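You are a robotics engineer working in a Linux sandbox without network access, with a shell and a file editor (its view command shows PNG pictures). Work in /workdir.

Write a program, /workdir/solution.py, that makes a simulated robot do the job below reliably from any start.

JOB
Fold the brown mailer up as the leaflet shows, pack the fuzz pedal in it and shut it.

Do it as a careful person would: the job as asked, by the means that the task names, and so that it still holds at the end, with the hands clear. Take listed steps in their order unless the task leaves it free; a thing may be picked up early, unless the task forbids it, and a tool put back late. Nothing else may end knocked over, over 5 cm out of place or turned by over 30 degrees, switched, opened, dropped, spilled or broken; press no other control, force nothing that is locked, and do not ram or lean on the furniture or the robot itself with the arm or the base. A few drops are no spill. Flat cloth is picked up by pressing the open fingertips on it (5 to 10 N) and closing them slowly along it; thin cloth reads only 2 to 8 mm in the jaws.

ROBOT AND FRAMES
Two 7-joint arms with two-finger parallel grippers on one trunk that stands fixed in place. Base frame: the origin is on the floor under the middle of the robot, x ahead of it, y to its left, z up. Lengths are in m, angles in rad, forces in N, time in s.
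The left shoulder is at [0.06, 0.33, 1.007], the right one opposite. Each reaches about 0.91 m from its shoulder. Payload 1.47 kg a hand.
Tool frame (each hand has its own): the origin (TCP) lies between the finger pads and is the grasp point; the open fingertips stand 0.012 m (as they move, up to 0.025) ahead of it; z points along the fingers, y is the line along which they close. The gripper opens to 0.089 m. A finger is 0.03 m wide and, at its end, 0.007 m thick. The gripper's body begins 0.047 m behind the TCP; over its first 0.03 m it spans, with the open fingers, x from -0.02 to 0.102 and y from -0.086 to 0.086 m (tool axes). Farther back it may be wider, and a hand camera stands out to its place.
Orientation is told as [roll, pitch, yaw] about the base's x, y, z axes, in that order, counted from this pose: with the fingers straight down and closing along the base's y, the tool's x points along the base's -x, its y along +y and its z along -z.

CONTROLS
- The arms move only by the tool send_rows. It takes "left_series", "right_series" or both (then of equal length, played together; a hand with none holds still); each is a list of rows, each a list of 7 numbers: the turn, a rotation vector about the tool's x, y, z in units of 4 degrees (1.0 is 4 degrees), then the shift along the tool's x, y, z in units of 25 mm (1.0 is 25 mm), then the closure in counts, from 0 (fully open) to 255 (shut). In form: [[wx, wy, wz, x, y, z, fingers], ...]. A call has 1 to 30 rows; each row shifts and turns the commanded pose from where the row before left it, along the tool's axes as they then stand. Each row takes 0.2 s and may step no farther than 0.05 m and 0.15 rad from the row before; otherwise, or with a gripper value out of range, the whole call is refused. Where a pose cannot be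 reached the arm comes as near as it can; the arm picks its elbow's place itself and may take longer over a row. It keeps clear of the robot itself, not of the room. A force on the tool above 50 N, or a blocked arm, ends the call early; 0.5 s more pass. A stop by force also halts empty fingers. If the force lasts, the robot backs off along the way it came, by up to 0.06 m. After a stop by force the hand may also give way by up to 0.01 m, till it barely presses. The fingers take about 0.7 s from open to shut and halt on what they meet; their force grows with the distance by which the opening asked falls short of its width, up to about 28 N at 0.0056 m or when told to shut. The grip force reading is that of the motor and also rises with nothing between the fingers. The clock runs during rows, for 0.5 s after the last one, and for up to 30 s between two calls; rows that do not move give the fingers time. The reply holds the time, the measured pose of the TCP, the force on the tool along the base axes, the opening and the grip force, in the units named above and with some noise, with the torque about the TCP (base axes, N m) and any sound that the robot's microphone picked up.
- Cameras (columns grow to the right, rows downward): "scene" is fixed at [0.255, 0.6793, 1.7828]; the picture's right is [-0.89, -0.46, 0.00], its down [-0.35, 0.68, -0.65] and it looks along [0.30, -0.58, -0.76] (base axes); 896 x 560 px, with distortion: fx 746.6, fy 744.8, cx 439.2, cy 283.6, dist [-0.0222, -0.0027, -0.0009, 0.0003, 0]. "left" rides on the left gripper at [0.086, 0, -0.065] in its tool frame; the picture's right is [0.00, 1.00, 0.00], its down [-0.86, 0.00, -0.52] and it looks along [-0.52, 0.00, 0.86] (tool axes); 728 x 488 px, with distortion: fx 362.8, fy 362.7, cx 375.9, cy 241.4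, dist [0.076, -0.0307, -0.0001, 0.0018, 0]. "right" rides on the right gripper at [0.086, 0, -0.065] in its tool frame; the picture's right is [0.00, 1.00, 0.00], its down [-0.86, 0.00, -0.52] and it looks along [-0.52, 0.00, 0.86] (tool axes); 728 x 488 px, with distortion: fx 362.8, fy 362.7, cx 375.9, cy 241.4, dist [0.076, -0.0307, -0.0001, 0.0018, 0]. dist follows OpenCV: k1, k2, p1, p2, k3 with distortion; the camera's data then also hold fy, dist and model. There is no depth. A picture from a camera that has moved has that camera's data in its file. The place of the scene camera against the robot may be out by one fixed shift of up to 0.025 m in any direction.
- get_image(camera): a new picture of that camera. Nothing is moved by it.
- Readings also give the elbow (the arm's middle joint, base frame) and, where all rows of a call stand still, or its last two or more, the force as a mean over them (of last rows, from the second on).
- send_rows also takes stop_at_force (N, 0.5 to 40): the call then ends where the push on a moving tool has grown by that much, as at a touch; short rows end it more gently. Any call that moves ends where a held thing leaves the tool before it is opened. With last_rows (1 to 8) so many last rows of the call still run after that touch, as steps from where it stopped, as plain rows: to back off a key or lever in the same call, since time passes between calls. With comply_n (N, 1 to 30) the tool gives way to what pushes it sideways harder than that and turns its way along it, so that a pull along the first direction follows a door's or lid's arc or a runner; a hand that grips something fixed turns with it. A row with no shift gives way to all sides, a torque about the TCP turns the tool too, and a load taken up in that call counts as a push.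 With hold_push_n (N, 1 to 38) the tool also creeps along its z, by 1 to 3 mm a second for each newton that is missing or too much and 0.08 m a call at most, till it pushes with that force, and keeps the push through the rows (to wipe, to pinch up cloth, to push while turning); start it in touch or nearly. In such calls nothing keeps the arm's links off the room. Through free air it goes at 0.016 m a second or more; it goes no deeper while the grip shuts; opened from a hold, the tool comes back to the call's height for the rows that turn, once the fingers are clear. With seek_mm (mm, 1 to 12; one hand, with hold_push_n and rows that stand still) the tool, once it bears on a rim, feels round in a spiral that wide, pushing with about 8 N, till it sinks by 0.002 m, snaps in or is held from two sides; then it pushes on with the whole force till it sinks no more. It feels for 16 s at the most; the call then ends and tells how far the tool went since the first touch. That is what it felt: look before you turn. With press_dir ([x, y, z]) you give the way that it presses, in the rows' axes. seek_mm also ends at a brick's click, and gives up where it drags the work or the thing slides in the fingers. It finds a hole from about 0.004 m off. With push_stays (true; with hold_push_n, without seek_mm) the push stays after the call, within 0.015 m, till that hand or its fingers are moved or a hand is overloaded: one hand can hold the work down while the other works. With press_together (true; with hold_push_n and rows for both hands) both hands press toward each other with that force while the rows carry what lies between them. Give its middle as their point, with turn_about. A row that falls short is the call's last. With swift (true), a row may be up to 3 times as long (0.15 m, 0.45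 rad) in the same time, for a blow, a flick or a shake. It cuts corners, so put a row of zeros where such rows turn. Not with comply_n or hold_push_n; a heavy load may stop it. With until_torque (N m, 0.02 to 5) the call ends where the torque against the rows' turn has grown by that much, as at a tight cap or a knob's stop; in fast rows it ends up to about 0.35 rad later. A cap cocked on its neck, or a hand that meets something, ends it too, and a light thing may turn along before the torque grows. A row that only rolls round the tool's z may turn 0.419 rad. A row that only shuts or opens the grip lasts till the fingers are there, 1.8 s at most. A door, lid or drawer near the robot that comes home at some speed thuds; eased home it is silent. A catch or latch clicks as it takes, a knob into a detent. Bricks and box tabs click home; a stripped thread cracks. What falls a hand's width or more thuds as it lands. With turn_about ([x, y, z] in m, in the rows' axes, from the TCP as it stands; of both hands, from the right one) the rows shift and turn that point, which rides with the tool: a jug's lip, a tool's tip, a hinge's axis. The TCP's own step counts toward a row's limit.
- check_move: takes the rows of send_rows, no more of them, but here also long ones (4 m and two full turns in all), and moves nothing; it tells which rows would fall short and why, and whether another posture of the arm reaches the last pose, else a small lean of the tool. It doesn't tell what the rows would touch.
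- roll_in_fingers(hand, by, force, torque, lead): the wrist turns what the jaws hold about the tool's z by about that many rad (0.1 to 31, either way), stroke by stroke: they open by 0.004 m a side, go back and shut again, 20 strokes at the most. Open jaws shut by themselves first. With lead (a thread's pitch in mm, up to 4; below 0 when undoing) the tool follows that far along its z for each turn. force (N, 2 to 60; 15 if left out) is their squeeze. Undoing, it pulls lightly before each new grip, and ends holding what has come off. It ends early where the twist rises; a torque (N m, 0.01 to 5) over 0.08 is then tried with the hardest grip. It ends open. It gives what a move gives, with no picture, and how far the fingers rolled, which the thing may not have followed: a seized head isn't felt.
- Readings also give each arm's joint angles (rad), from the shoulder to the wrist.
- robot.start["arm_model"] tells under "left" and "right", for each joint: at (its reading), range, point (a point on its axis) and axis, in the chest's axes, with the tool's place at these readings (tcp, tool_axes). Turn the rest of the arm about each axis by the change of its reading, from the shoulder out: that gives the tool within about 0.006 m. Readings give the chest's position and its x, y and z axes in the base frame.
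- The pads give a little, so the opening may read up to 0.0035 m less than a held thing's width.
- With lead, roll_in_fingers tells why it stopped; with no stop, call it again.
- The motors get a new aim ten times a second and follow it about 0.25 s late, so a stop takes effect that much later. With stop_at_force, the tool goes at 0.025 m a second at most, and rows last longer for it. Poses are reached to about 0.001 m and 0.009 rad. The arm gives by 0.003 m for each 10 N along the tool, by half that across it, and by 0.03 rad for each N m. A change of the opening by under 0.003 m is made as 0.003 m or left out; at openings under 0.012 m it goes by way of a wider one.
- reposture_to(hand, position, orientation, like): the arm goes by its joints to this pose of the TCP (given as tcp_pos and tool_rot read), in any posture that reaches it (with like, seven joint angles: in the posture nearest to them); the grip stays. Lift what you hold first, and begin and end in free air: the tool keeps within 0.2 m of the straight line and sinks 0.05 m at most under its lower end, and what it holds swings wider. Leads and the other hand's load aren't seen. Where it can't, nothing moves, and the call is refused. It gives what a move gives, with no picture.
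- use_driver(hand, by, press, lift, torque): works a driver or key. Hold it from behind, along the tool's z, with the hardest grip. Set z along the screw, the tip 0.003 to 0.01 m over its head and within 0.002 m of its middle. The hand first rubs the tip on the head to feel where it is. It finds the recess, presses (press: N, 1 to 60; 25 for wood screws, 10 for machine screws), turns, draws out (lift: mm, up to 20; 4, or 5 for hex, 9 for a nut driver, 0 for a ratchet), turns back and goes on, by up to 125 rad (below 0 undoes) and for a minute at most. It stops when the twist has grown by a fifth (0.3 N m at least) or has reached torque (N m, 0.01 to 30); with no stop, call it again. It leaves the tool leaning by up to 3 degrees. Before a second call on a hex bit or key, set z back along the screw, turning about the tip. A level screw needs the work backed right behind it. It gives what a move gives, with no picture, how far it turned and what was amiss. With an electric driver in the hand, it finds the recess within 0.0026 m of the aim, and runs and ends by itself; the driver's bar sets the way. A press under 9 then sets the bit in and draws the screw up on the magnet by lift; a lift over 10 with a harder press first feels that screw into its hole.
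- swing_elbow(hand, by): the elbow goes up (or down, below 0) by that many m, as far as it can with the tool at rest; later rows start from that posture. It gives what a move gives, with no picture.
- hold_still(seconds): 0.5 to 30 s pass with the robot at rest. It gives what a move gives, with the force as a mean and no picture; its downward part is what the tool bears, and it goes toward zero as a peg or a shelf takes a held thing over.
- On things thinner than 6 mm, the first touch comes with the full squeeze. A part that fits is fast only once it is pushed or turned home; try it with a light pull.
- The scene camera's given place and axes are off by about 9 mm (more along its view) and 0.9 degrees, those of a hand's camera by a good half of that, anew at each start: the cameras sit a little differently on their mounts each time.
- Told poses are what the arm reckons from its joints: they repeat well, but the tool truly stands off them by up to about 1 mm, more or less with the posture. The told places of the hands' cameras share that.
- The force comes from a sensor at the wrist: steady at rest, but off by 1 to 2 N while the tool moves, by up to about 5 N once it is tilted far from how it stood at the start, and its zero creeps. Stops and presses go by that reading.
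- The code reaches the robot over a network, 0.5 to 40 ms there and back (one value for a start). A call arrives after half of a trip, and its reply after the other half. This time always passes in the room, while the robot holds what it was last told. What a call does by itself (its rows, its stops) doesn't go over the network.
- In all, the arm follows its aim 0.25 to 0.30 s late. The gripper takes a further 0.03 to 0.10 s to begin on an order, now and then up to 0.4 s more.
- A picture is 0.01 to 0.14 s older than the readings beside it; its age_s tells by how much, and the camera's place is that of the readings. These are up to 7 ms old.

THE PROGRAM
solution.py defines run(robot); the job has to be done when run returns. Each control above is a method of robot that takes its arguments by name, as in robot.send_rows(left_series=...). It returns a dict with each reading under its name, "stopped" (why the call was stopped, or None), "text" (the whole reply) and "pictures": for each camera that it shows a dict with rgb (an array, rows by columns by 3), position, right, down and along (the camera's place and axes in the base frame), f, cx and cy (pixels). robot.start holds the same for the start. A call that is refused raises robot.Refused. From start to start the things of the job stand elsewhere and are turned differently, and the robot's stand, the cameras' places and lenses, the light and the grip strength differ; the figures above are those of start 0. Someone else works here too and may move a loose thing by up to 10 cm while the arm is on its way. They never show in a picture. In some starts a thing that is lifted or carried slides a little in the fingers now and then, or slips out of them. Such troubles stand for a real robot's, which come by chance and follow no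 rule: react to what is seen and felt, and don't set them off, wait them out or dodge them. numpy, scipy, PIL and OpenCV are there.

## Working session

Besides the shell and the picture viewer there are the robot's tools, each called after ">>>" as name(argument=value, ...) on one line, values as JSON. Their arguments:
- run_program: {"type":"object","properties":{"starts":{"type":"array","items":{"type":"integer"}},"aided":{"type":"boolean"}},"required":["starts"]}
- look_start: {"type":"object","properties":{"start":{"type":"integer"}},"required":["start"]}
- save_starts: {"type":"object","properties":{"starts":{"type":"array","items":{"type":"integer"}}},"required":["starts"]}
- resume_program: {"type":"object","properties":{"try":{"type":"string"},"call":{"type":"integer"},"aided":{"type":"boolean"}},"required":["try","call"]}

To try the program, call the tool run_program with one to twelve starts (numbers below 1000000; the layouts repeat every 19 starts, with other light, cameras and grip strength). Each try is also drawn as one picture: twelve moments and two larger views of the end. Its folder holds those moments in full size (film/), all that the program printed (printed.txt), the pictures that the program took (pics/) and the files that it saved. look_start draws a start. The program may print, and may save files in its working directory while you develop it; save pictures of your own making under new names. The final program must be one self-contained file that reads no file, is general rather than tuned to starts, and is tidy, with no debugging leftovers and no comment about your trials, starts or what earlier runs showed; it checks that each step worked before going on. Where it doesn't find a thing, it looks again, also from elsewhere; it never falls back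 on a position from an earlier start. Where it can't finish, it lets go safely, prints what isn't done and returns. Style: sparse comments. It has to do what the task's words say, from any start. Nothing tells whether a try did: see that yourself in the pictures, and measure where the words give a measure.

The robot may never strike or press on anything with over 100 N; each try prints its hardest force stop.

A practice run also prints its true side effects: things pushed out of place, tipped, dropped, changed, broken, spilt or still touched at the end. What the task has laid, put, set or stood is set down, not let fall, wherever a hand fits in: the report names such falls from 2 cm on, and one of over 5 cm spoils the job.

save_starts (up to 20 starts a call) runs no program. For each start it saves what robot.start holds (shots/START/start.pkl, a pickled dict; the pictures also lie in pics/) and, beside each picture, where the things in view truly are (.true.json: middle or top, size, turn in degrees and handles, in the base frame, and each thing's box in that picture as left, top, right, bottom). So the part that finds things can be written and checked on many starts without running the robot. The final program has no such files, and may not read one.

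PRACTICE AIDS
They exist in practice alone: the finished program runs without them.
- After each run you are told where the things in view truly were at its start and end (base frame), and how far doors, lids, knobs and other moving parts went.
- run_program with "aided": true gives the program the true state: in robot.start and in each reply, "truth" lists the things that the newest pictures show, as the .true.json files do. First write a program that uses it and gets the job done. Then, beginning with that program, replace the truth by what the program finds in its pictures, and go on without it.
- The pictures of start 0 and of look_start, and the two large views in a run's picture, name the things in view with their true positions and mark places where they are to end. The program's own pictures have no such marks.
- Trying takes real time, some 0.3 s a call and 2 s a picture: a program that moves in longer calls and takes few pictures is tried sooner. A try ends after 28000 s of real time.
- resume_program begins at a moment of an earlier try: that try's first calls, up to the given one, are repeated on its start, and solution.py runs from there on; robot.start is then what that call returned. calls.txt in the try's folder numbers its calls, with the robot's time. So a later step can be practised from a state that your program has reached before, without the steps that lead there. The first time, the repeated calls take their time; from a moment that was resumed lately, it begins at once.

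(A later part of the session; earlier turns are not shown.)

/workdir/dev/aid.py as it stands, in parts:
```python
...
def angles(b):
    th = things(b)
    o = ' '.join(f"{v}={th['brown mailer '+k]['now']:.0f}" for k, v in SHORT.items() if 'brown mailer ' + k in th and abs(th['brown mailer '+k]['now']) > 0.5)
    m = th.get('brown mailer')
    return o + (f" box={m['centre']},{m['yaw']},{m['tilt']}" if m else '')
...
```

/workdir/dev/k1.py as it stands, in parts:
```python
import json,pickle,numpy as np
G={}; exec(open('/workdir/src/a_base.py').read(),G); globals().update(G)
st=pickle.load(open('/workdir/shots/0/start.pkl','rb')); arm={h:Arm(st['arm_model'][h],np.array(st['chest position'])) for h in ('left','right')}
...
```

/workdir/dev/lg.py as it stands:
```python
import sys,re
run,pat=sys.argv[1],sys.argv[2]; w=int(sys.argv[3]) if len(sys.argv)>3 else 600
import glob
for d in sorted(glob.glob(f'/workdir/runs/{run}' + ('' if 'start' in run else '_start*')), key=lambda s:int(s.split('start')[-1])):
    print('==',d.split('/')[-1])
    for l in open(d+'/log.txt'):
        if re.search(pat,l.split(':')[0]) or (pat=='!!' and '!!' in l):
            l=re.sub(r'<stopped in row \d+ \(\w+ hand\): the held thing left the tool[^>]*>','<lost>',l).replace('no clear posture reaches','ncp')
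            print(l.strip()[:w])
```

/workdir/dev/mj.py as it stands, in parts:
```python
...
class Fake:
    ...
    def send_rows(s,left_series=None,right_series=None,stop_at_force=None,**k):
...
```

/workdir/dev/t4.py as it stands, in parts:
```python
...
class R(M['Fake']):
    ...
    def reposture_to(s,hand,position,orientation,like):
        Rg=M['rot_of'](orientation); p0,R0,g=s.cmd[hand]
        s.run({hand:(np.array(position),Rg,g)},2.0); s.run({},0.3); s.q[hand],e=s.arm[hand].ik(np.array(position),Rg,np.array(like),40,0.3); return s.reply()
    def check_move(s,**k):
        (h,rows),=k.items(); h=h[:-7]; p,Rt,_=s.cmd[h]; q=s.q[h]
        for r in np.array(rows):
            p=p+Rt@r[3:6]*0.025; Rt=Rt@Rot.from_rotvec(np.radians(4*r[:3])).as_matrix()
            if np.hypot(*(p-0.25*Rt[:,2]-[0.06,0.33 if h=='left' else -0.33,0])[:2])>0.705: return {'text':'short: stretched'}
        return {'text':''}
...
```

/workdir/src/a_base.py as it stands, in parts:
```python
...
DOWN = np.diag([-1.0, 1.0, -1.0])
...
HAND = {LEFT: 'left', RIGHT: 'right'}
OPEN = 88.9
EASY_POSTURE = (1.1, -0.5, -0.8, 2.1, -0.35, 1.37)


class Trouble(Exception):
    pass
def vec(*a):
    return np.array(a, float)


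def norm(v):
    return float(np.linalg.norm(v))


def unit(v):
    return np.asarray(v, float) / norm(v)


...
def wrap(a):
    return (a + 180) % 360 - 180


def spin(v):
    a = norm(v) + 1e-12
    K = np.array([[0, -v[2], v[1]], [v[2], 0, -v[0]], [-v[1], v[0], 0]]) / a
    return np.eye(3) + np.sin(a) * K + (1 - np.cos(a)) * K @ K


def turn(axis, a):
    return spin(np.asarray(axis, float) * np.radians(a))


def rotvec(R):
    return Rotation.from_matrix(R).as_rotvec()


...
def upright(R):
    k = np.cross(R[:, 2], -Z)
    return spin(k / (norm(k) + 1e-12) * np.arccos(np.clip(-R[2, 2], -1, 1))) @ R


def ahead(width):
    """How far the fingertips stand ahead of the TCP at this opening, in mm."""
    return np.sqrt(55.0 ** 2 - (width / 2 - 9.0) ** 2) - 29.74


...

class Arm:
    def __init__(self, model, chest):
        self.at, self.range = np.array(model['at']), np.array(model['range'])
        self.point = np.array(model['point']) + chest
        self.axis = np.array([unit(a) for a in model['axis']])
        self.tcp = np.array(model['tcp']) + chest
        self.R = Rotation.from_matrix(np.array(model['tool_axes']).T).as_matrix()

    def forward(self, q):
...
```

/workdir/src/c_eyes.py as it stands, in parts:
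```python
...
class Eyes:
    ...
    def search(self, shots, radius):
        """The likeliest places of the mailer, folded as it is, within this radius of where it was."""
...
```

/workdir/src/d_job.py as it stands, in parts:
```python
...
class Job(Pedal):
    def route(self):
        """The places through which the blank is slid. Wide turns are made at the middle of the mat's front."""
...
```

```bash
cd /workdir && cat src/z7.py src/z4.py src/x_aid.py; python dev/lg.py 040_start0 'roll|square|open_lid|^[0-9-]* t[0-9]* see' 900 | tail -12
```

```text
def body(j):
    j.survey(); j.slide(j.route()[0]); bot = j.bot
    k = int(abs(KNOWN['fuzz pedal']['yaw'])) % 2
    side = LEFT; table = j.place(*j.box.at((0, 25, 0))[:2]); j.home(RIGHT)
    def pose(p, z, a): return table.tool(p + z * Z, turn(Z, a) @ lean(0, 0, Y), OPEN)
    bot.travel(side, pose(0 * X, 150, -30), pose(0 * X, 18, -30))
    bot.move(side, pose(0 * X, -12, -30), speed=0.01, touch=4); card = table.local(bot.tip(side))[2]
    V = [('z', 20, 2, 4.5, .06), ('z', 20, 1, 4.5, .06), ('c', 15, 2, 4.5, .06), ('c', 15, 4, 4.5, .06), ('x', 20, 2, 4.5, .06), ('z', 10, 4, 4.5, .06), ('z', 20, 2, 2, .06), ('z', 20, 4, 4.5, .1)]
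    if k: V = [('z', 20, 3, 4.5, .06), ('z', 20, 3, 2, .06), ('c', 25, 2, 4.5, .08), ('c', 10, 5, 4.5, .04), ('z', 20, 2, 8, .06), ('z', 30, 2, 4.5, .1), ('z', 0, 1, 1, .03), ('z', 20, 2, 1, .06)]
    a0 = -30
    for kind, r, n, deep, speed in V:
        bot.move(side, pose(0 * X, card - deep, a0), speed=0.02, rest=1); f = bot.read(side, 'contact_force')[2]; b = true_state()
        way = []
        for t in np.arange(1, 8 * n + 1) / (8 * n):
            a = a0 - 2 * a0 * t; w = 360 * n * t
            p = {'z': turn(Z, a) @ X * sin(w), 'x': turn(Z, a) @ Y * sin(w), 'c': vec(sin(w), 1 - cos(w), 0)}[kind] * r
            way.append(pose(p, card - deep, a))
        t0 = bot.state['time_s']; bot.move(side, *way, speed=speed * 1.4, rate=0.7, rest=1); e = true_state(); a0 = -a0
        print(kind, r, n, deep, speed, 'F%.1f' % f, 'turn %.0f of %d' % (wrap(e['yaw'] - b['yaw']), 2 * a0), 'shift %.0f,%.0f' % (1000 * (e['x'] - b['x']), 1000 * (e['y'] - b['y'])), 't%.1f' % (bot.state['time_s'] - t0))
        bot.move(side, pose(0 * X, card + 5, a0), speed=0.04)
def run(robot): trial(robot, body)
def body(j):
    b = j.bot; shots = []
    def snap(side, tag):
        r = b.robot.get_image(camera=HAND[side]); shots.append((tag, side, b.pose(side), r['pictures'][HAND[side]]))
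    for side, y in ((LEFT, 0.24), (RIGHT, -0.08)):
        b.move(side, (vec(0.38, y, 1.15), DOWN, OPEN), rest=2)
    for side in HAND: snap(side, 'survey')
    j.box, j.fold = true_state(); c = j.box.at((0, 30, 0)); T = Frame((min(c[0], 0.52), c[1], 0.73), turn(Z, -90))
    b.move(RIGHT, (vec(0.42, -0.33, 1.0), DOWN, OPEN))
    for side in HAND:
        for d in (-Y, -side * X, Y, side * X):
            b.move(side, *b.round_way(side, T.tool(50 * d + 255 * Z, lean(0, 0, d), OPEN)), rest=2); snap(side, 'cal')
        if side == LEFT: b.move(LEFT, (vec(0.42, 0.38, 1.0), *b.aim[LEFT][1:]))
    def tell(side, way):
        t = b.robot.r.check_move(**b.rows(side, way))['text']; return 'ok' if 'short' not in t else t[:150]
    if abs(j.box.yaw - 141) < 2:
        print(b.robot.r.check_move(**b.rows(RIGHT, [raised(b.aim[RIGHT], 10)])).keys(), b.robot.r.check_move(**b.rows(RIGHT, [raised(b.aim[RIGHT], 10)]))['text'])
        for x in (0.34, 0.365):
            for y in (0.0, 0.07):
                box = Frame((x, y, 0.73), turn(Z, -90))
                for l in (30, 22, 15):
                    R = lean(0, -l, X)
                    print(x, y, l, tell(RIGHT, [box.tool((200, 10, 195), lean(0, 0, X)), box.tool((20, -70, 130), lean(0, -10, X)), box.tool((0, -135, 30), R), box.tool((0, -130, -22), R)]))
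    p = j.eyes.pedal()
    if abs(wrap(p.yaw + 60)) > 90: p = p.moved((0, 0, 0), turn(Z, 180))
    k = unit(np.cross(Z, vec(0.06, -0.33, 0.73) - p.origin))
    for l in (0, 8, 16, 24, 32):
        R = p.R.T @ turn(k, l) @ p.R @ lean(0, 0, X); g = p.tool((0, 0, 14), R, 76)
        way = b.round_way(RIGHT, backed(g, 110)); t = tell(RIGHT, way + [g]); print('pedal lean', l, t)
        if t == 'ok': b.move(RIGHT, *way, rest=2); snap(RIGHT, 'pedal'); break
    pickle.dump(dict(shots=shots, truth=dict(KNOWN)), open('survey.pkl', 'wb'))
def run(robot): trial(robot, body)


NAMES = {'front wall': 'front', 'back wall': 'back', 'lid': 'lid', 'tuck flap': 'tuck'}
for n, k in (('left', 'l'), ('right', 'r')):
    NAMES.update({n + ' ' + a: k + b for a, b in (('lid wing', 'W'), ('front ear', 'F'), ('back ear', 'B'), ('outer wall', 'O'), ('wall top', 'T'), ('inner wall', 'I'))})
KNOWN = {}
def note_truth(r):
    t = r.get('truth') or []
    for x in (t['things'] if isinstance(t, dict) else t): KNOWN[x['name']] = x
def true_state():
    m = KNOWN['brown mailer']
    return Frame((*m['centre'][:2], 0.73), turn(Z, m['yaw'])), {v: KNOWN.get('brown mailer ' + k, {'now': 0})['now'] for k, v in NAMES.items()}
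class Eyes:
    EDGE, WY = 0.33, 0.02
    def __init__(s, bot): s.bot = bot
    def mailer(s, job, sides):
        pics = []
        for side in sides:
            for pose in job.viewpoints(side):
                s.bot.move(side, *s.bot.round_way(side, pose), rest=1)
                r = s.bot.robot.get_image(camera=HAND[side]); pics.append((side, s.bot.pose(side), r['pictures'][HAND[side]]))
        r = s.bot.robot.get_image(camera='scene'); s.n = getattr(s, 'n', 0) + 1
        if r['pictures']['scene'] is not None and pics:
            pickle.dump(dict(pics=pics, scene=r['pictures']['scene'], truth=dict(KNOWN), hands={k: s.bot.pose(k) for k in HAND}), open(f'see{s.n:02d}.pkl', 'wb'))
        for side in sides: s.bot.move(side, job.parked(side, *s.bot.aim[side][1:]))
        return true_state()
    def work_place(s): return Frame((s.EDGE + 0.06, s.WY, 0.73), turn(Z, -90))
    def aside(s, side): return vec(0.42, -0.3 * side, 0.97), s.bot.aim[side][1], s.bot.aim[side][2]
    def pedal(s):
        m = KNOWN['fuzz pedal']; return Frame((*m['centre'][:2], 0.73), turn(Z, m['yaw']))
261-265 t524 see: (q0.41* 2,-0/-2.2 F=87(90) B=84(74) L=0(13)) | F l1
266-271 t538 square_back: [268]L31 [269]L14 | F l1
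272-276 t544 see: (q0.50* 11,-0/-0.2 F=78(90) B=88(75) L=0(14)) | F l1
277-283 t565 open_lid: [280]B54,L-43 [281]L-20 | F l1
284-288 t574 see: (q0.35* 13,-1/-0.1 F=70(90) B=77(54) L=-48(-20)) | F l1
313-317 t627 see: (q0.49 14,-1/-0.3 F=75(90) B=77(54) L=-48(-20)) (p-1,3/-2) | F r0
343-347 t676 see: (q0.84 0,-0/0.3 F=88(89) B=57(54) L=-24(-20) T=1(-1)) | F l1
369-373 t726 see: (q0.75 -1,-1/0.5 T=-1(-1)) | F l1
382-386 t756 see: (q0.74 -0,-0/0.5 T=-1(-1)) !!Could not yet fold the tuck flap: the crease doesn't hold | F l1
394-398 t776 see: (q0.86 0,-0/0.4 F=90(90) B=54(54) L=-20(-20) T=-1(-1)) | F l1
420-424 t827 see: (q0.75 -0,-0/0.4 T=-2(-1)) | F l1
433-437 t856 see: (q0.76 -0,-0/-0.5 T=-1(-1)) !!Could not yet fold the tuck flap: the crease doesn't hold | F l1
```

View /workdir/start0/pics/000_scene.png

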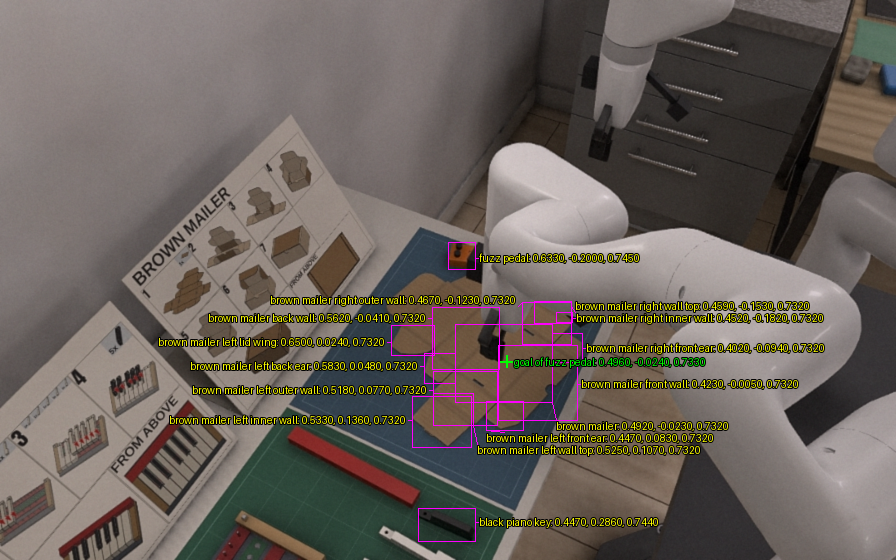

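```bash
cd /workdir && cp -r src src_040 && python - <<'E'
s=open('src/a_base.py').read()
a=s.index('class Arm:')
s=s[:a]+'''def between(start, way, speed, rate):
    """The pose after each row of a move from the start through the poses of the way."""
    path = []
    for (p0, R0, width0), (p, R, width) in zip([start, *way], way):
        rv = rotvec(R0.T @ R)
        n = int(max(norm(p - p0) / speed, norm(rv) / rate) / 0.2 - 1e-6) + 1
        path += [(p0 + (p - p0) * t, R0 @ spin(rv * t), width0 + (width - width0) * t) for t in np.arange(1, n + 1) / n]
    return path


def twist(R0, R):
    """The part of the turn from R0 to R that is about the tool's z, in degrees."""
    quat = Rotation.from_matrix(R0.T @ R).as_quat()
    return wrap(np.degrees(2 * np.arctan2(quat[2], quat[3])))


class Arm:
    """Foretells the joints' angles. In a move they take the shortest way, so the elbow's place depends on its start."""

    def __init__(self, model, chest):
        self.at, self.range = np.array(model['at']), np.array(model['range'])
        self.point = np.array(model['point']) + chest
        self.axis = np.array([unit(a) for a in model['axis']])
        self.tcp = np.array(model['tcp']) + chest
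        self.R = Rotation.from_matrix(np.array(model['tool_axes']).T).as_matrix()
        self.shoulder = self.point[0]

    def forward(self, q):
        R, t, points, dirs = np.eye(3), np.zeros(3), [], []
        for axis, point, angle in zip(self.axis, self.point, q - self.at):
            points.append(R @ point + t)
            dirs.append(R @ axis)
            step = spin(axis * angle)
            t, R = t + R @ (point - step @ point), R @ step
        return R @ self.tcp + t, R @ self.R, np.array(points), np.array(dirs)

    def follow(self, q, pose, steps=6):
        """Joint angles near q for the pose, and the room that they have there in rad (below 0 if it is out of reach)."""
        q = np.array(q, float)
        for _ in range(steps):
            p, R, points, dirs = self.forward(q)
            error = np.r_[pose[0] - p, 0.3 * rotvec(pose[1] @ R.T)]
            if norm(error) < 0.0005:
                break
            J = np.vstack([np.cross(dirs, p - points).T, 0.3 * dirs.T])
            step = J.T @ np.linalg.solve(J @ J.T + 1e-4 * np.eye(6), error)
            q += step * min(1, 0.3 / np.abs(step).max())
        else:
            return q, -1
        _, inward, sunk = (self.shoulder - points[3]) * (0, np.sign(self.shoulder[1]), 1)
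        return q, min(*(q - self.range[:, 0]), *(self.range[:, 1] - q), abs(q[1]) + 0.2, abs(q[5]) + 0.1,
                      4 * (0.15 - inward), 4 * (0.1 - sunk))

    def room(self, q, start, way):
        least = AMPLE
        for pose in between(start, way, 0.3, 1.5):
            q, room = self.follow(q, pose)
            least = min(least, room)
            if least < -0.3:
                break
        return least

    def postures(self, pose):
        """Joint angles for a pose with the fingers down, with the elbow from up to far out."""
        found = []
        for seed in POSTURES:
            q = np.r_[seed, 0]
            for _ in range(2):
                p, R, _, dirs = self.forward(q)
                q[6] += np.radians(twist(R, pose[1])) * (dirs[6] @ R[:, 2])
                q = self.follow(q, pose, 20)[0]
            q[6] = np.radians(wrap(np.degrees(q[6])))
            found.append(q)
        return found


class Bot:
    """Moves the hands through poses (TCP, tool axes, opening in mm)."""

    def __init__(self, robot):
        self.robot, self.state = robot, robot.start
        chest = np.array(self.state['chest position'])
        self.arm = {s: Arm(self.state['arm_model'][h], chest) for s, h in HAND.items()}
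        self.aim = {s: self.pose(s) for s in HAND}
        self.clicks = 0

    def read(self, side, name):
        return np.array(self.state[f'{HAND[side]}_{name}'])

    def width(self, side):
        return 1000 * float(self.read(side, 'grip_width'))

    def pose(self, side):
        R = Rotation.from_euler('xyz', self.read(side, 'tool_rot')).as_matrix() @ DOWN
        return self.read(side, 'tcp_pos'), R, self.width(side)

    def tip(self, side):
        p, R, width = self.pose(side)
        return p + R[:, 2] * ahead(width) / 1000

    def rows(self, side, path):
        rows = []
        for (p0, R0, _), (p, R, width) in zip([self.aim[side], *path], path):
            rows.append(np.r_[np.degrees(rotvec(R0.T @ R)) / 4, (p - p0) @ R0 / 0.025,
                              np.clip(255 * (1 - width / OPEN), 0, 255)].tolist())
        return {HAND[side] + '_series': rows}

    def move(self, side, *way, speed=0.2, rate=0.65, rest=0, touch=None, carrying=False):
        """Returns whether a touch, if one was asked for, ended the move."""
        path = between(self.aim[side], way, speed, rate)
        path += path[-1:] * rest
        while path:
            part, options = path[:30], {'stop_at_force': touch} if touch else {}
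            self.state = self.robot.send_rows(**self.rows(side, part), **options)
            self.clicks += 'click' in self.state['text']
            stopped = self.state['stopped'] or ('out of reach' if 'short by' in self.state['text'] else '')
            if not stopped:
                self.aim[side], path = part[-1], path[30:]
                continue
            row = re.search(r'in row (\\d+)', stopped)
            done = int(row[1]) if row else len(part)
            self.aim[side] = (*self.pose(side)[:2], part[done - 1][2])
            if 'left the tool' in stopped and not carrying:
                path = between(self.aim[side], path[done:] or part[-1:], 0.24, 0.74)
            elif touch and 'as much as was asked' in stopped:
                return True
            else:
                raise Trouble(f'the {HAND[side]} hand was stopped: {stopped}')
        return False

    def grip(self, side, width):
        p, R, now = self.aim[side]
        self.move(side, (p, R, width), rest=2 + int(abs(width - now) / 25))

    def above(self, side, pose):
        """The pose in free air from which the hand comes down to this one."""
        p, R, width = pose
        shoulder = self.arm[side].shoulder
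        out = (p - shoulder) * (1, 1, 0)
        return shoulder + out * min(1, 0.56 / norm(out)) + Z * max(0.02, p[2] - shoulder[2]), upright(R), width

    def reposture(self, side, pose, like):
        start = self.aim[side]
        if start[0][2] < self.arm[side].shoulder[2]:
            try:
                self.move(side, (self.above(side, start)[0], *start[1:]), rest=1)
            except Trouble:
                if self.aim[side][0][2] < self.arm[side].shoulder[2] - 0.09:
                    raise
        self.state = self.robot.reposture_to(hand=HAND[side], position=pose[0].tolist(), like=np.array(like).tolist(),
                                             orientation=Rotation.from_matrix(pose[1] @ DOWN).as_euler('xyz').tolist())
        self.aim[side] = (*self.pose(side)[:2], start[2])

    def possible(self, side, way):
        some = [way[i] for i in np.unique(np.linspace(0, len(way) - 1, 30).round().astype(int))]
        return 'short' not in self.robot.check_move(**self.rows(side, some))['text']

    def routes(self, side, goal, then):
        """Ways to the goal, with the room that they leave the joints in the poses to follow:
        with the wrist turning one way or the other, and from above in a new posture."""
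        arm, (p0, R0, _), (p, R, width) = self.arm[side], self.aim[side], goal
        short, routes = twist(R0, R), []
        for a in (short, short - np.copysign(360, short)):
            tilt, n = rotvec(R @ turn(Z, -a) @ R0.T), int(abs(a) / 45) + 1
            way = [(p0 + (p - p0) * t, spin(tilt * t) @ R0 @ turn(Z, a * t), width) for t in np.arange(1, n + 1) / n]
            routes.append((arm.room(self.read(side, 'joint angles'), self.aim[side], way + then) + 0.1, None, way))
            if routes[-1][0] > AMPLE:
                yield routes.pop()[1:]
        top = self.above(side, goal)
        routes += [(arm.room(q, top, [top, goal, *then]), q, [goal]) for q in arm.postures(top)]
        yield from [route[1:] for route in sorted(routes, key=lambda r: -r[0]) if route[0] > -0.15][:4]

    def approach(self, side, goal, then=()):
        """Goes to the goal in a posture that suits the poses to follow. Returns whether there was one."""
        then, moved = list(then), False
        for posture, way in self.routes(side, goal, then):
            if posture is not None:
                try:
                    moved = True
                    self.reposture(side, self.above(side, goal), posture)
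                except self.robot.Refused:
                    continue
            elif moved:
                continue
            if self.possible(side, way + then):
                self.move(side, *way)
                return True
        return False

    def travel(self, side, goal, *way, then=(), rest=0):
        if not self.approach(side, goal, [*way, *then]):
            raise Trouble(f'the {HAND[side]} hand has no way to its work')
        self.move(side, *way, rest=rest)
'''
s=s.replace("EASY_POSTURE = (1.1, -0.5, -0.8, 2.1, -0.35, 1.37)\n","EASY_POSTURE = (1.1, -0.5, -0.8, 2.1, -0.35, 1.37)\nPOSTURES = []\nAMPLE = 0.45\n")
open('src/a_base.py','w').write(s)
E
cat > dev/k2.py <<'E'
import pickle,numpy as np
np.set_printoptions(precision=2,suppress=True,linewidth=200)
G={}; exec(open('/workdir/src/a_base.py').read(),G); globals().update(G)
st=pickle.load(open('/workdir/shots/0/start.pkl','rb')); a=Arm(st['arm_model']['right'],np.array(st['chest position']))
pose=(vec(0.45,-0.18,1.03),turn(Z,180)@DOWN,0)
q=a.follow(np.r_[EASY_POSTURE,0.4],pose,30)[0]
def null(q):
    p,R,pts,d=a.forward(q); J=np.vstack([np.cross(d,p-pts).T,0.3*d.T]); return np.linalg.svd(J)[2][-1]
for q0 in (q,np.r_[q[0]-np.pi,-q[1],q[2]+np.pi,q[3:]]):
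  for sg in (1,-1):
    q=a.follow(q0,pose,30)[0]; n0=null(q)*sg
    for i in range(40):
        if i%4==0: print(q,a.forward(q)[2][3],round(a.follow(q,pose)[1],2))
        n=null(q); n*=np.sign(n@n0); n0=n; q=a.follow(q+0.08*n,pose,30)[0]
    print()
E
python dev/k2.py
```

```text
[ 1.23 -0.29 -0.76  2.07 -0.21  1.29  0.55] [ 0.08 -0.39  1.3 ] 0.49
[ 1.45 -0.37 -0.93  2.07 -0.31  1.32  0.63] [ 0.09 -0.41  1.29] 0.57
[ 1.64 -0.5  -1.05  2.06 -0.44  1.37  0.74] [ 0.11 -0.44  1.28] 0.7
[ 1.81 -0.66 -1.11  2.04 -0.59  1.45  0.87] [ 0.14 -0.48  1.25] 0.86
[ 1.94 -0.84 -1.12  2.02 -0.74  1.57  0.99] [ 0.18 -0.5   1.22] 1.04
[ 2.06 -1.02 -1.1   2.   -0.87  1.71  1.1 ] [ 0.21 -0.52  1.18] 0.99
[ 2.18 -1.21 -1.04  1.98 -1.    1.87  1.2 ] [ 0.25 -0.52  1.14] 0.82
[ 2.3  -1.38 -0.96  1.96 -1.12  2.04  1.29] [ 0.28 -0.51  1.09] 0.64
[ 2.43 -1.54 -0.85  1.94 -1.23  2.22  1.36] [ 0.31 -0.49  1.05] 0.48
[ 2.57 -1.68 -0.73  1.93 -1.34  2.39  1.41] [ 0.33 -0.46  1.01] 0.34

[ 1.23 -0.29 -0.76  2.07 -0.21  1.29  0.55] [ 0.08 -0.39  1.3 ] 0.49
[ 1.   -0.25 -0.56  2.08 -0.14  1.28  0.49] [ 0.07 -0.37  1.3 ] 0.45
[ 0.76 -0.22 -0.36  2.08 -0.08  1.27  0.44] [ 0.06 -0.35  1.3 ] 0.42
[ 0.53 -0.21 -0.15  2.08 -0.03  1.27  0.4 ] [ 0.06 -0.34  1.3 ] 0.41
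[ 0.3  -0.21  0.06  2.08  0.01  1.27  0.36] [ 0.05 -0.33  1.3 ] 0.41
[ 0.07 -0.21  0.27  2.08  0.06  1.27  0.32] [ 0.05 -0.32  1.3 ] 0.41
[-0.17 -0.23  0.48  2.08  0.11  1.28  0.27] [ 0.04 -0.3   1.3 ] 0.43
[-0.4  -0.27  0.68  2.07  0.18  1.29  0.21] [ 0.04 -0.28  1.3 ] 0.42
[-0.62 -0.34  0.86  2.07  0.26  1.3   0.14] [ 0.03 -0.26  1.29] 0.32
[-0.83 -0.44  1.01  2.06  0.38  1.34  0.04] [ 0.03 -0.23  1.28] 0.18

[-1.92  0.29  2.38  2.07 -0.21  1.29  0.55] [ 0.08 -0.39  1.3 ] 0.49
[-1.7   0.37  2.21  2.07 -0.31  1.32  0.63] [ 0.09 -0.41  1.29] 0.57
[-1.5   0.5   2.09  2.06 -0.44  1.37  0.74] [ 0.11 -0.44  1.28] 0.7
[-1.34  0.66  2.03  2.04 -0.59  1.45  0.87] [ 0.14 -0.48  1.25] 0.86
[-1.2   0.84  2.02  2.02 -0.74  1.57  0.99] [ 0.18 -0.5   1.22] 1.04
[-1.08  1.02  2.05  2.   -0.87  1.71  1.1 ] [ 0.21 -0.52  1.18] 1.01
[-0.96  1.21  2.1   1.98 -1.    1.87  1.2 ] [ 0.25 -0.52  1.14] 0.85
[-0.84  1.38  2.18  1.96 -1.12  2.04  1.29] [ 0.28 -0.51  1.09] 0.68
[-0.71  1.54  2.29  1.94 -1.23  2.22  1.36] [ 0.31 -0.49  1.05] 0.52
[-0.57  1.68  2.41  1.93 -1.34  2.39  1.41] [ 0.33 -0.46  1.01] 0.38

[-1.92  0.29  2.38  2.07 -0.21  1.29  0.55] [ 0.08 -0.39  1.3 ] 0.49
[-2.15  0.25  2.58  2.08 -0.14  1.28  0.49] [ 0.07 -0.37  1.3 ] 0.45
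[-2.38  0.22  2.78  2.08 -0.08  1.27  0.44] [ 0.06 -0.35  1.3 ] 0.27
[-2.61  0.21  2.99  2.08 -0.03  1.27  0.39] [ 0.06 -0.34  1.3 ] 0.06
[-2.84  0.21  3.2   2.08  0.01  1.27  0.36] [ 0.05 -0.33  1.3 ] -0.15
[-3.08  0.21  3.42  2.08  0.06  1.27  0.32] [ 0.05 -0.32  1.3 ] -0.36
[-3.31  0.23  3.62  2.08  0.11  1.28  0.27] [ 0.04 -0.3   1.3 ] -0.57
[-3.54  0.27  3.82  2.07  0.18  1.29  0.21] [ 0.04 -0.28  1.3 ] -0.77
[-3.77  0.34  4.01  2.07  0.26  1.3   0.14] [ 0.03 -0.26  1.29] -0.95
[-3.97  0.44  4.15  2.06  0.38  1.34  0.04] [ 0.03 -0.23  1.28] -1.1
```

```bash
cd /workdir && python - <<'E'
import json,glob,numpy as np
rows=[]
for f in glob.glob('runs/0[34]*/q.json'):
    for r in json.load(open(f)): rows.append((r[5][3],f.split('/')[1],r[0],r[1],r[2],r[3]))
rows.sort()
for r in rows[:12]: print(r)
exec(open('dev/k2.py').read().split('pose=')[0])
for q4 in (0,0.1,0.16,0.2,0.3,0.4,0.5,0.7,1.0):
    p=a.forward(np.r_[1,-0.5,-0.8,q4,0,1,0])[2]; print(q4,norm(p[5]-p[0]))
E
grep -h -o "{[^}]*stretched[^}]*}" runs/040_start*/log.txt | head -30 | cut -c1-100 | sort | uniq -c; grep -o ".\{60\}{[^}]*body[^}]*}" runs/040_start*/log.txt | cut -c1-220
```

```text
      1 {right : (: the arm is stretched; short by 0.003 m and 0.052 rad; no clear posture reaches }
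      1 {right : (: the arm is stretched; short by 0.005 m and 0.017 rad; no clear posture reaches }
      1 {right : (: the arm is stretched; short by 0.006 m and 0.017 rad; no clear posture reaches }
      1 {right : (: the arm is stretched; short by 0.008 m and 0.017 rad; another posture of the ar}
      3 {right : (: the arm is stretched; short by 0.011 m and 0.0 rad; no clear posture reaches th}
      1 {right : (: the arm is stretched; short by 0.012 m and 0.017 rad; no clear posture reaches }
      1 {right : (: the arm is stretched; short by 0.012 m and 0.297 rad; no clear posture reaches }
      2 {right : (: the arm is stretched; short by 0.013 m and 0.017 rad; another posture of the ar}
      1 {right : (: the arm is stretched; short by 0.017 m and 0.017 rad; another posture of the ar}
      1 {right : (: the arm is stretched; short by 0.019 m and 0.175 rad; no clear posture reaches }
      1 {right : (: the arm is stretched; short by 0.02 m and 0.192 rad; no clear posture reaches t}
      1 {right : (: the arm is stretched; short by 0.03 m and 0.0 rad; no clear posture reaches the}
      1 {right : (: the arm is stretched; short by 0.041 m and 0.0 rad; no clear posture reaches th}
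      1 {right : (: the arm is stretched; short by 0.041 m and 0.052 rad; no clear posture reaches }
      1 {right : (: the arm is stretched; short by 0.044 m and 0.07 rad; another posture of the arm}
      2 {right : (: the arm is stretched; short by 0.062 m and 0.227 rad; no clear posture reaches }
      1 {right : (: the arm is stretched; short by 0.074 m and 0.105 rad; no clear posture reaches }
      1 {right : (: the arm is stretched; short by 0.092 m and 0.035 rad; no clear posture reaches }
      1 {right : (: the arm is stretched; short by 0.097 m and 0.14 rad; no clear posture reaches t}
      1 {right : (: the arm is stretched; short by 0.097 m and 0.279 rad; no clear posture reaches }
      1 {right : (: the arm is stretched; short by 0.098 m and 0.279 rad; no clear posture reaches }
      1 {right : (: the arm is stretched; short by 0.117 m and 0.122 rad; no clear posture reaches }
      1 {right : (: the arm is stretched; short by 0.172 m and 0.0 rad; no clear posture reaches th}
runs/040_start13/log.txt:; short by 0.001 m and 0.105 rad; no clear posture reaches} {right : (: the arm would meet the robot's body; short by 0.031 m and 0.0 rad; no clear pos}
runs/040_start13/log.txt:; short by 0.001 m and 0.105 rad; no clear posture reaches} {right : (: the arm would meet the robot's body; short by 0.027 m and 0.0 rad; no clear pos}
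runs/040_start13/log.txt:; short by 0.001 m and 0.105 rad; no clear posture reaches} {right : (: the arm would meet the robot's body; short by 0.023 m and 0.0 rad; no clear pos}
runs/040_start2/log.txt:; short by 0.001 m and 0.105 rad; no clear posture reaches} {right : (: the arm would meet the robot's body; short by 0.02 m and 0.0 rad; no clear post}
runs/040_start2/log.txt:; short by 0.001 m and 0.105 rad; no clear posture reaches} {right : (: the arm would meet the robot's body; short by 0.023 m and 0.0 rad; no clear pos}Traceback (most recent call last):
  File "<stdin>", line 4, in <module>
IndexError: list index out of range
```

```bash
cd /workdir && python - <<'E'
import json,glob,numpy as np
rows=[]
for f in glob.glob('runs/04*/q.json'):
    for r in json.load(open(f)): rows.append((r[5][3],f.split('/')[1],r[0],r[1],r[2],r[3]))
rows.sort()
for r in rows[:12]: print(r)
exec(open('dev/k2.py').read().split('pose=')[0])
for q4 in (0,0.1,0.16,0.2,0.3,0.4,0.5,0.7,1.0):
    p=a.forward(np.r_[1,-0.5,-0.8,q4,0,1,0])[2]; print(q4,norm(p[5]-p[0]))
E
cat runs/041*/printed.txt | cut -c1-170 | head -50
```

```text
(0.279, '040_start15', 373, 'pack', 'right', [0.7859, -0.1133, 0.7798])
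(0.375, '040_start4', 16, 'clear_way', 'right', [0.7623, -0.1537, 0.7749])
(0.386, '040_start4', 20, 'clear_way', 'right', [0.7624, -0.1543, 0.8059])
(0.405, '040_start15', 375, 'let_go', 'right', [0.7857, -0.1125, 0.7606])
(0.405, '040_start15', 376, 'let_go', 'right', [0.7857, -0.1125, 0.7606])
(0.419, '040_start4', 22, 'let_go', 'right', [0.7601, -0.1543, 0.832])
(0.454, '040_start4', 18, 'clear_way', 'right', [0.763, -0.1535, 0.7587])
(0.454, '040_start4', 19, 'clear_way', 'right', [0.7629, -0.1535, 0.7587])
(0.482, '040_start4', 17, 'clear_way', 'right', [0.762, -0.1533, 0.7705])
(0.559, '040_start15', 338, 'pick', 'right', [0.7854, -0.0503, 0.763])
(0.56, '040_start15', 339, 'pick', 'right', [0.7857, -0.0528, 0.7653])
(0.56, '040_start15', 340, 'pick', 'right', [0.7858, -0.0529, 0.7654])
0 0.6360832330997049
0.1 0.6416861148083483
0.16 0.6442842133977883
0.2 0.6456965443330247
0.3 0.6481042857009625
0.4 0.6489031960561551
0.5 0.6480912375525582
0.7 0.6416471034370776
1.0 0.6200842701999426
0.265 0.1 ./. ./. B6/. | ./. ./. B7/. | ./. ./. B11/. | ./. B8/. B15/.
0.265 0.02 ./. ./. B7/. | ./. ./. B7/. | ./. ./. B11/. | ./. B8/. B15/.
0.265 -0.06 ./. ./. B6/B15 | J46/B9 B46/B23 B55/B35 | ./. ./J32 B11/B44 | ./. B9/. B22/B16
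0.28 0.1 ./. ./. ./. | ./. ./. ./. | ./. ./. ./. | ./. ./. ./.
0.28 0.02 ./. ./. ./. | ./. ./. ./. | ./. ./. B9/. | ./. ./. ./.
0.28 -0.06 ./. ./. ./. | J46/J16 J56/B21 J65/B36 | ./. ./B8 ./B44 | ./. ./. ./B12
right hand would fall short: row 1 (row 1: the arm would meet the robot's body; short by 0.017 m and 0.035 rad; no clear posture reaches the last pose from here; it does 
0.75 [[('body', '0.216')], [('body', '0.216')], [('body', '0.216')], [('body', '0.216')]]
0.85 [[], [], [], [('joint 4, 7 ', '0.147')]]
0.95 [[], [], [], [('body', '0.143')]]
```

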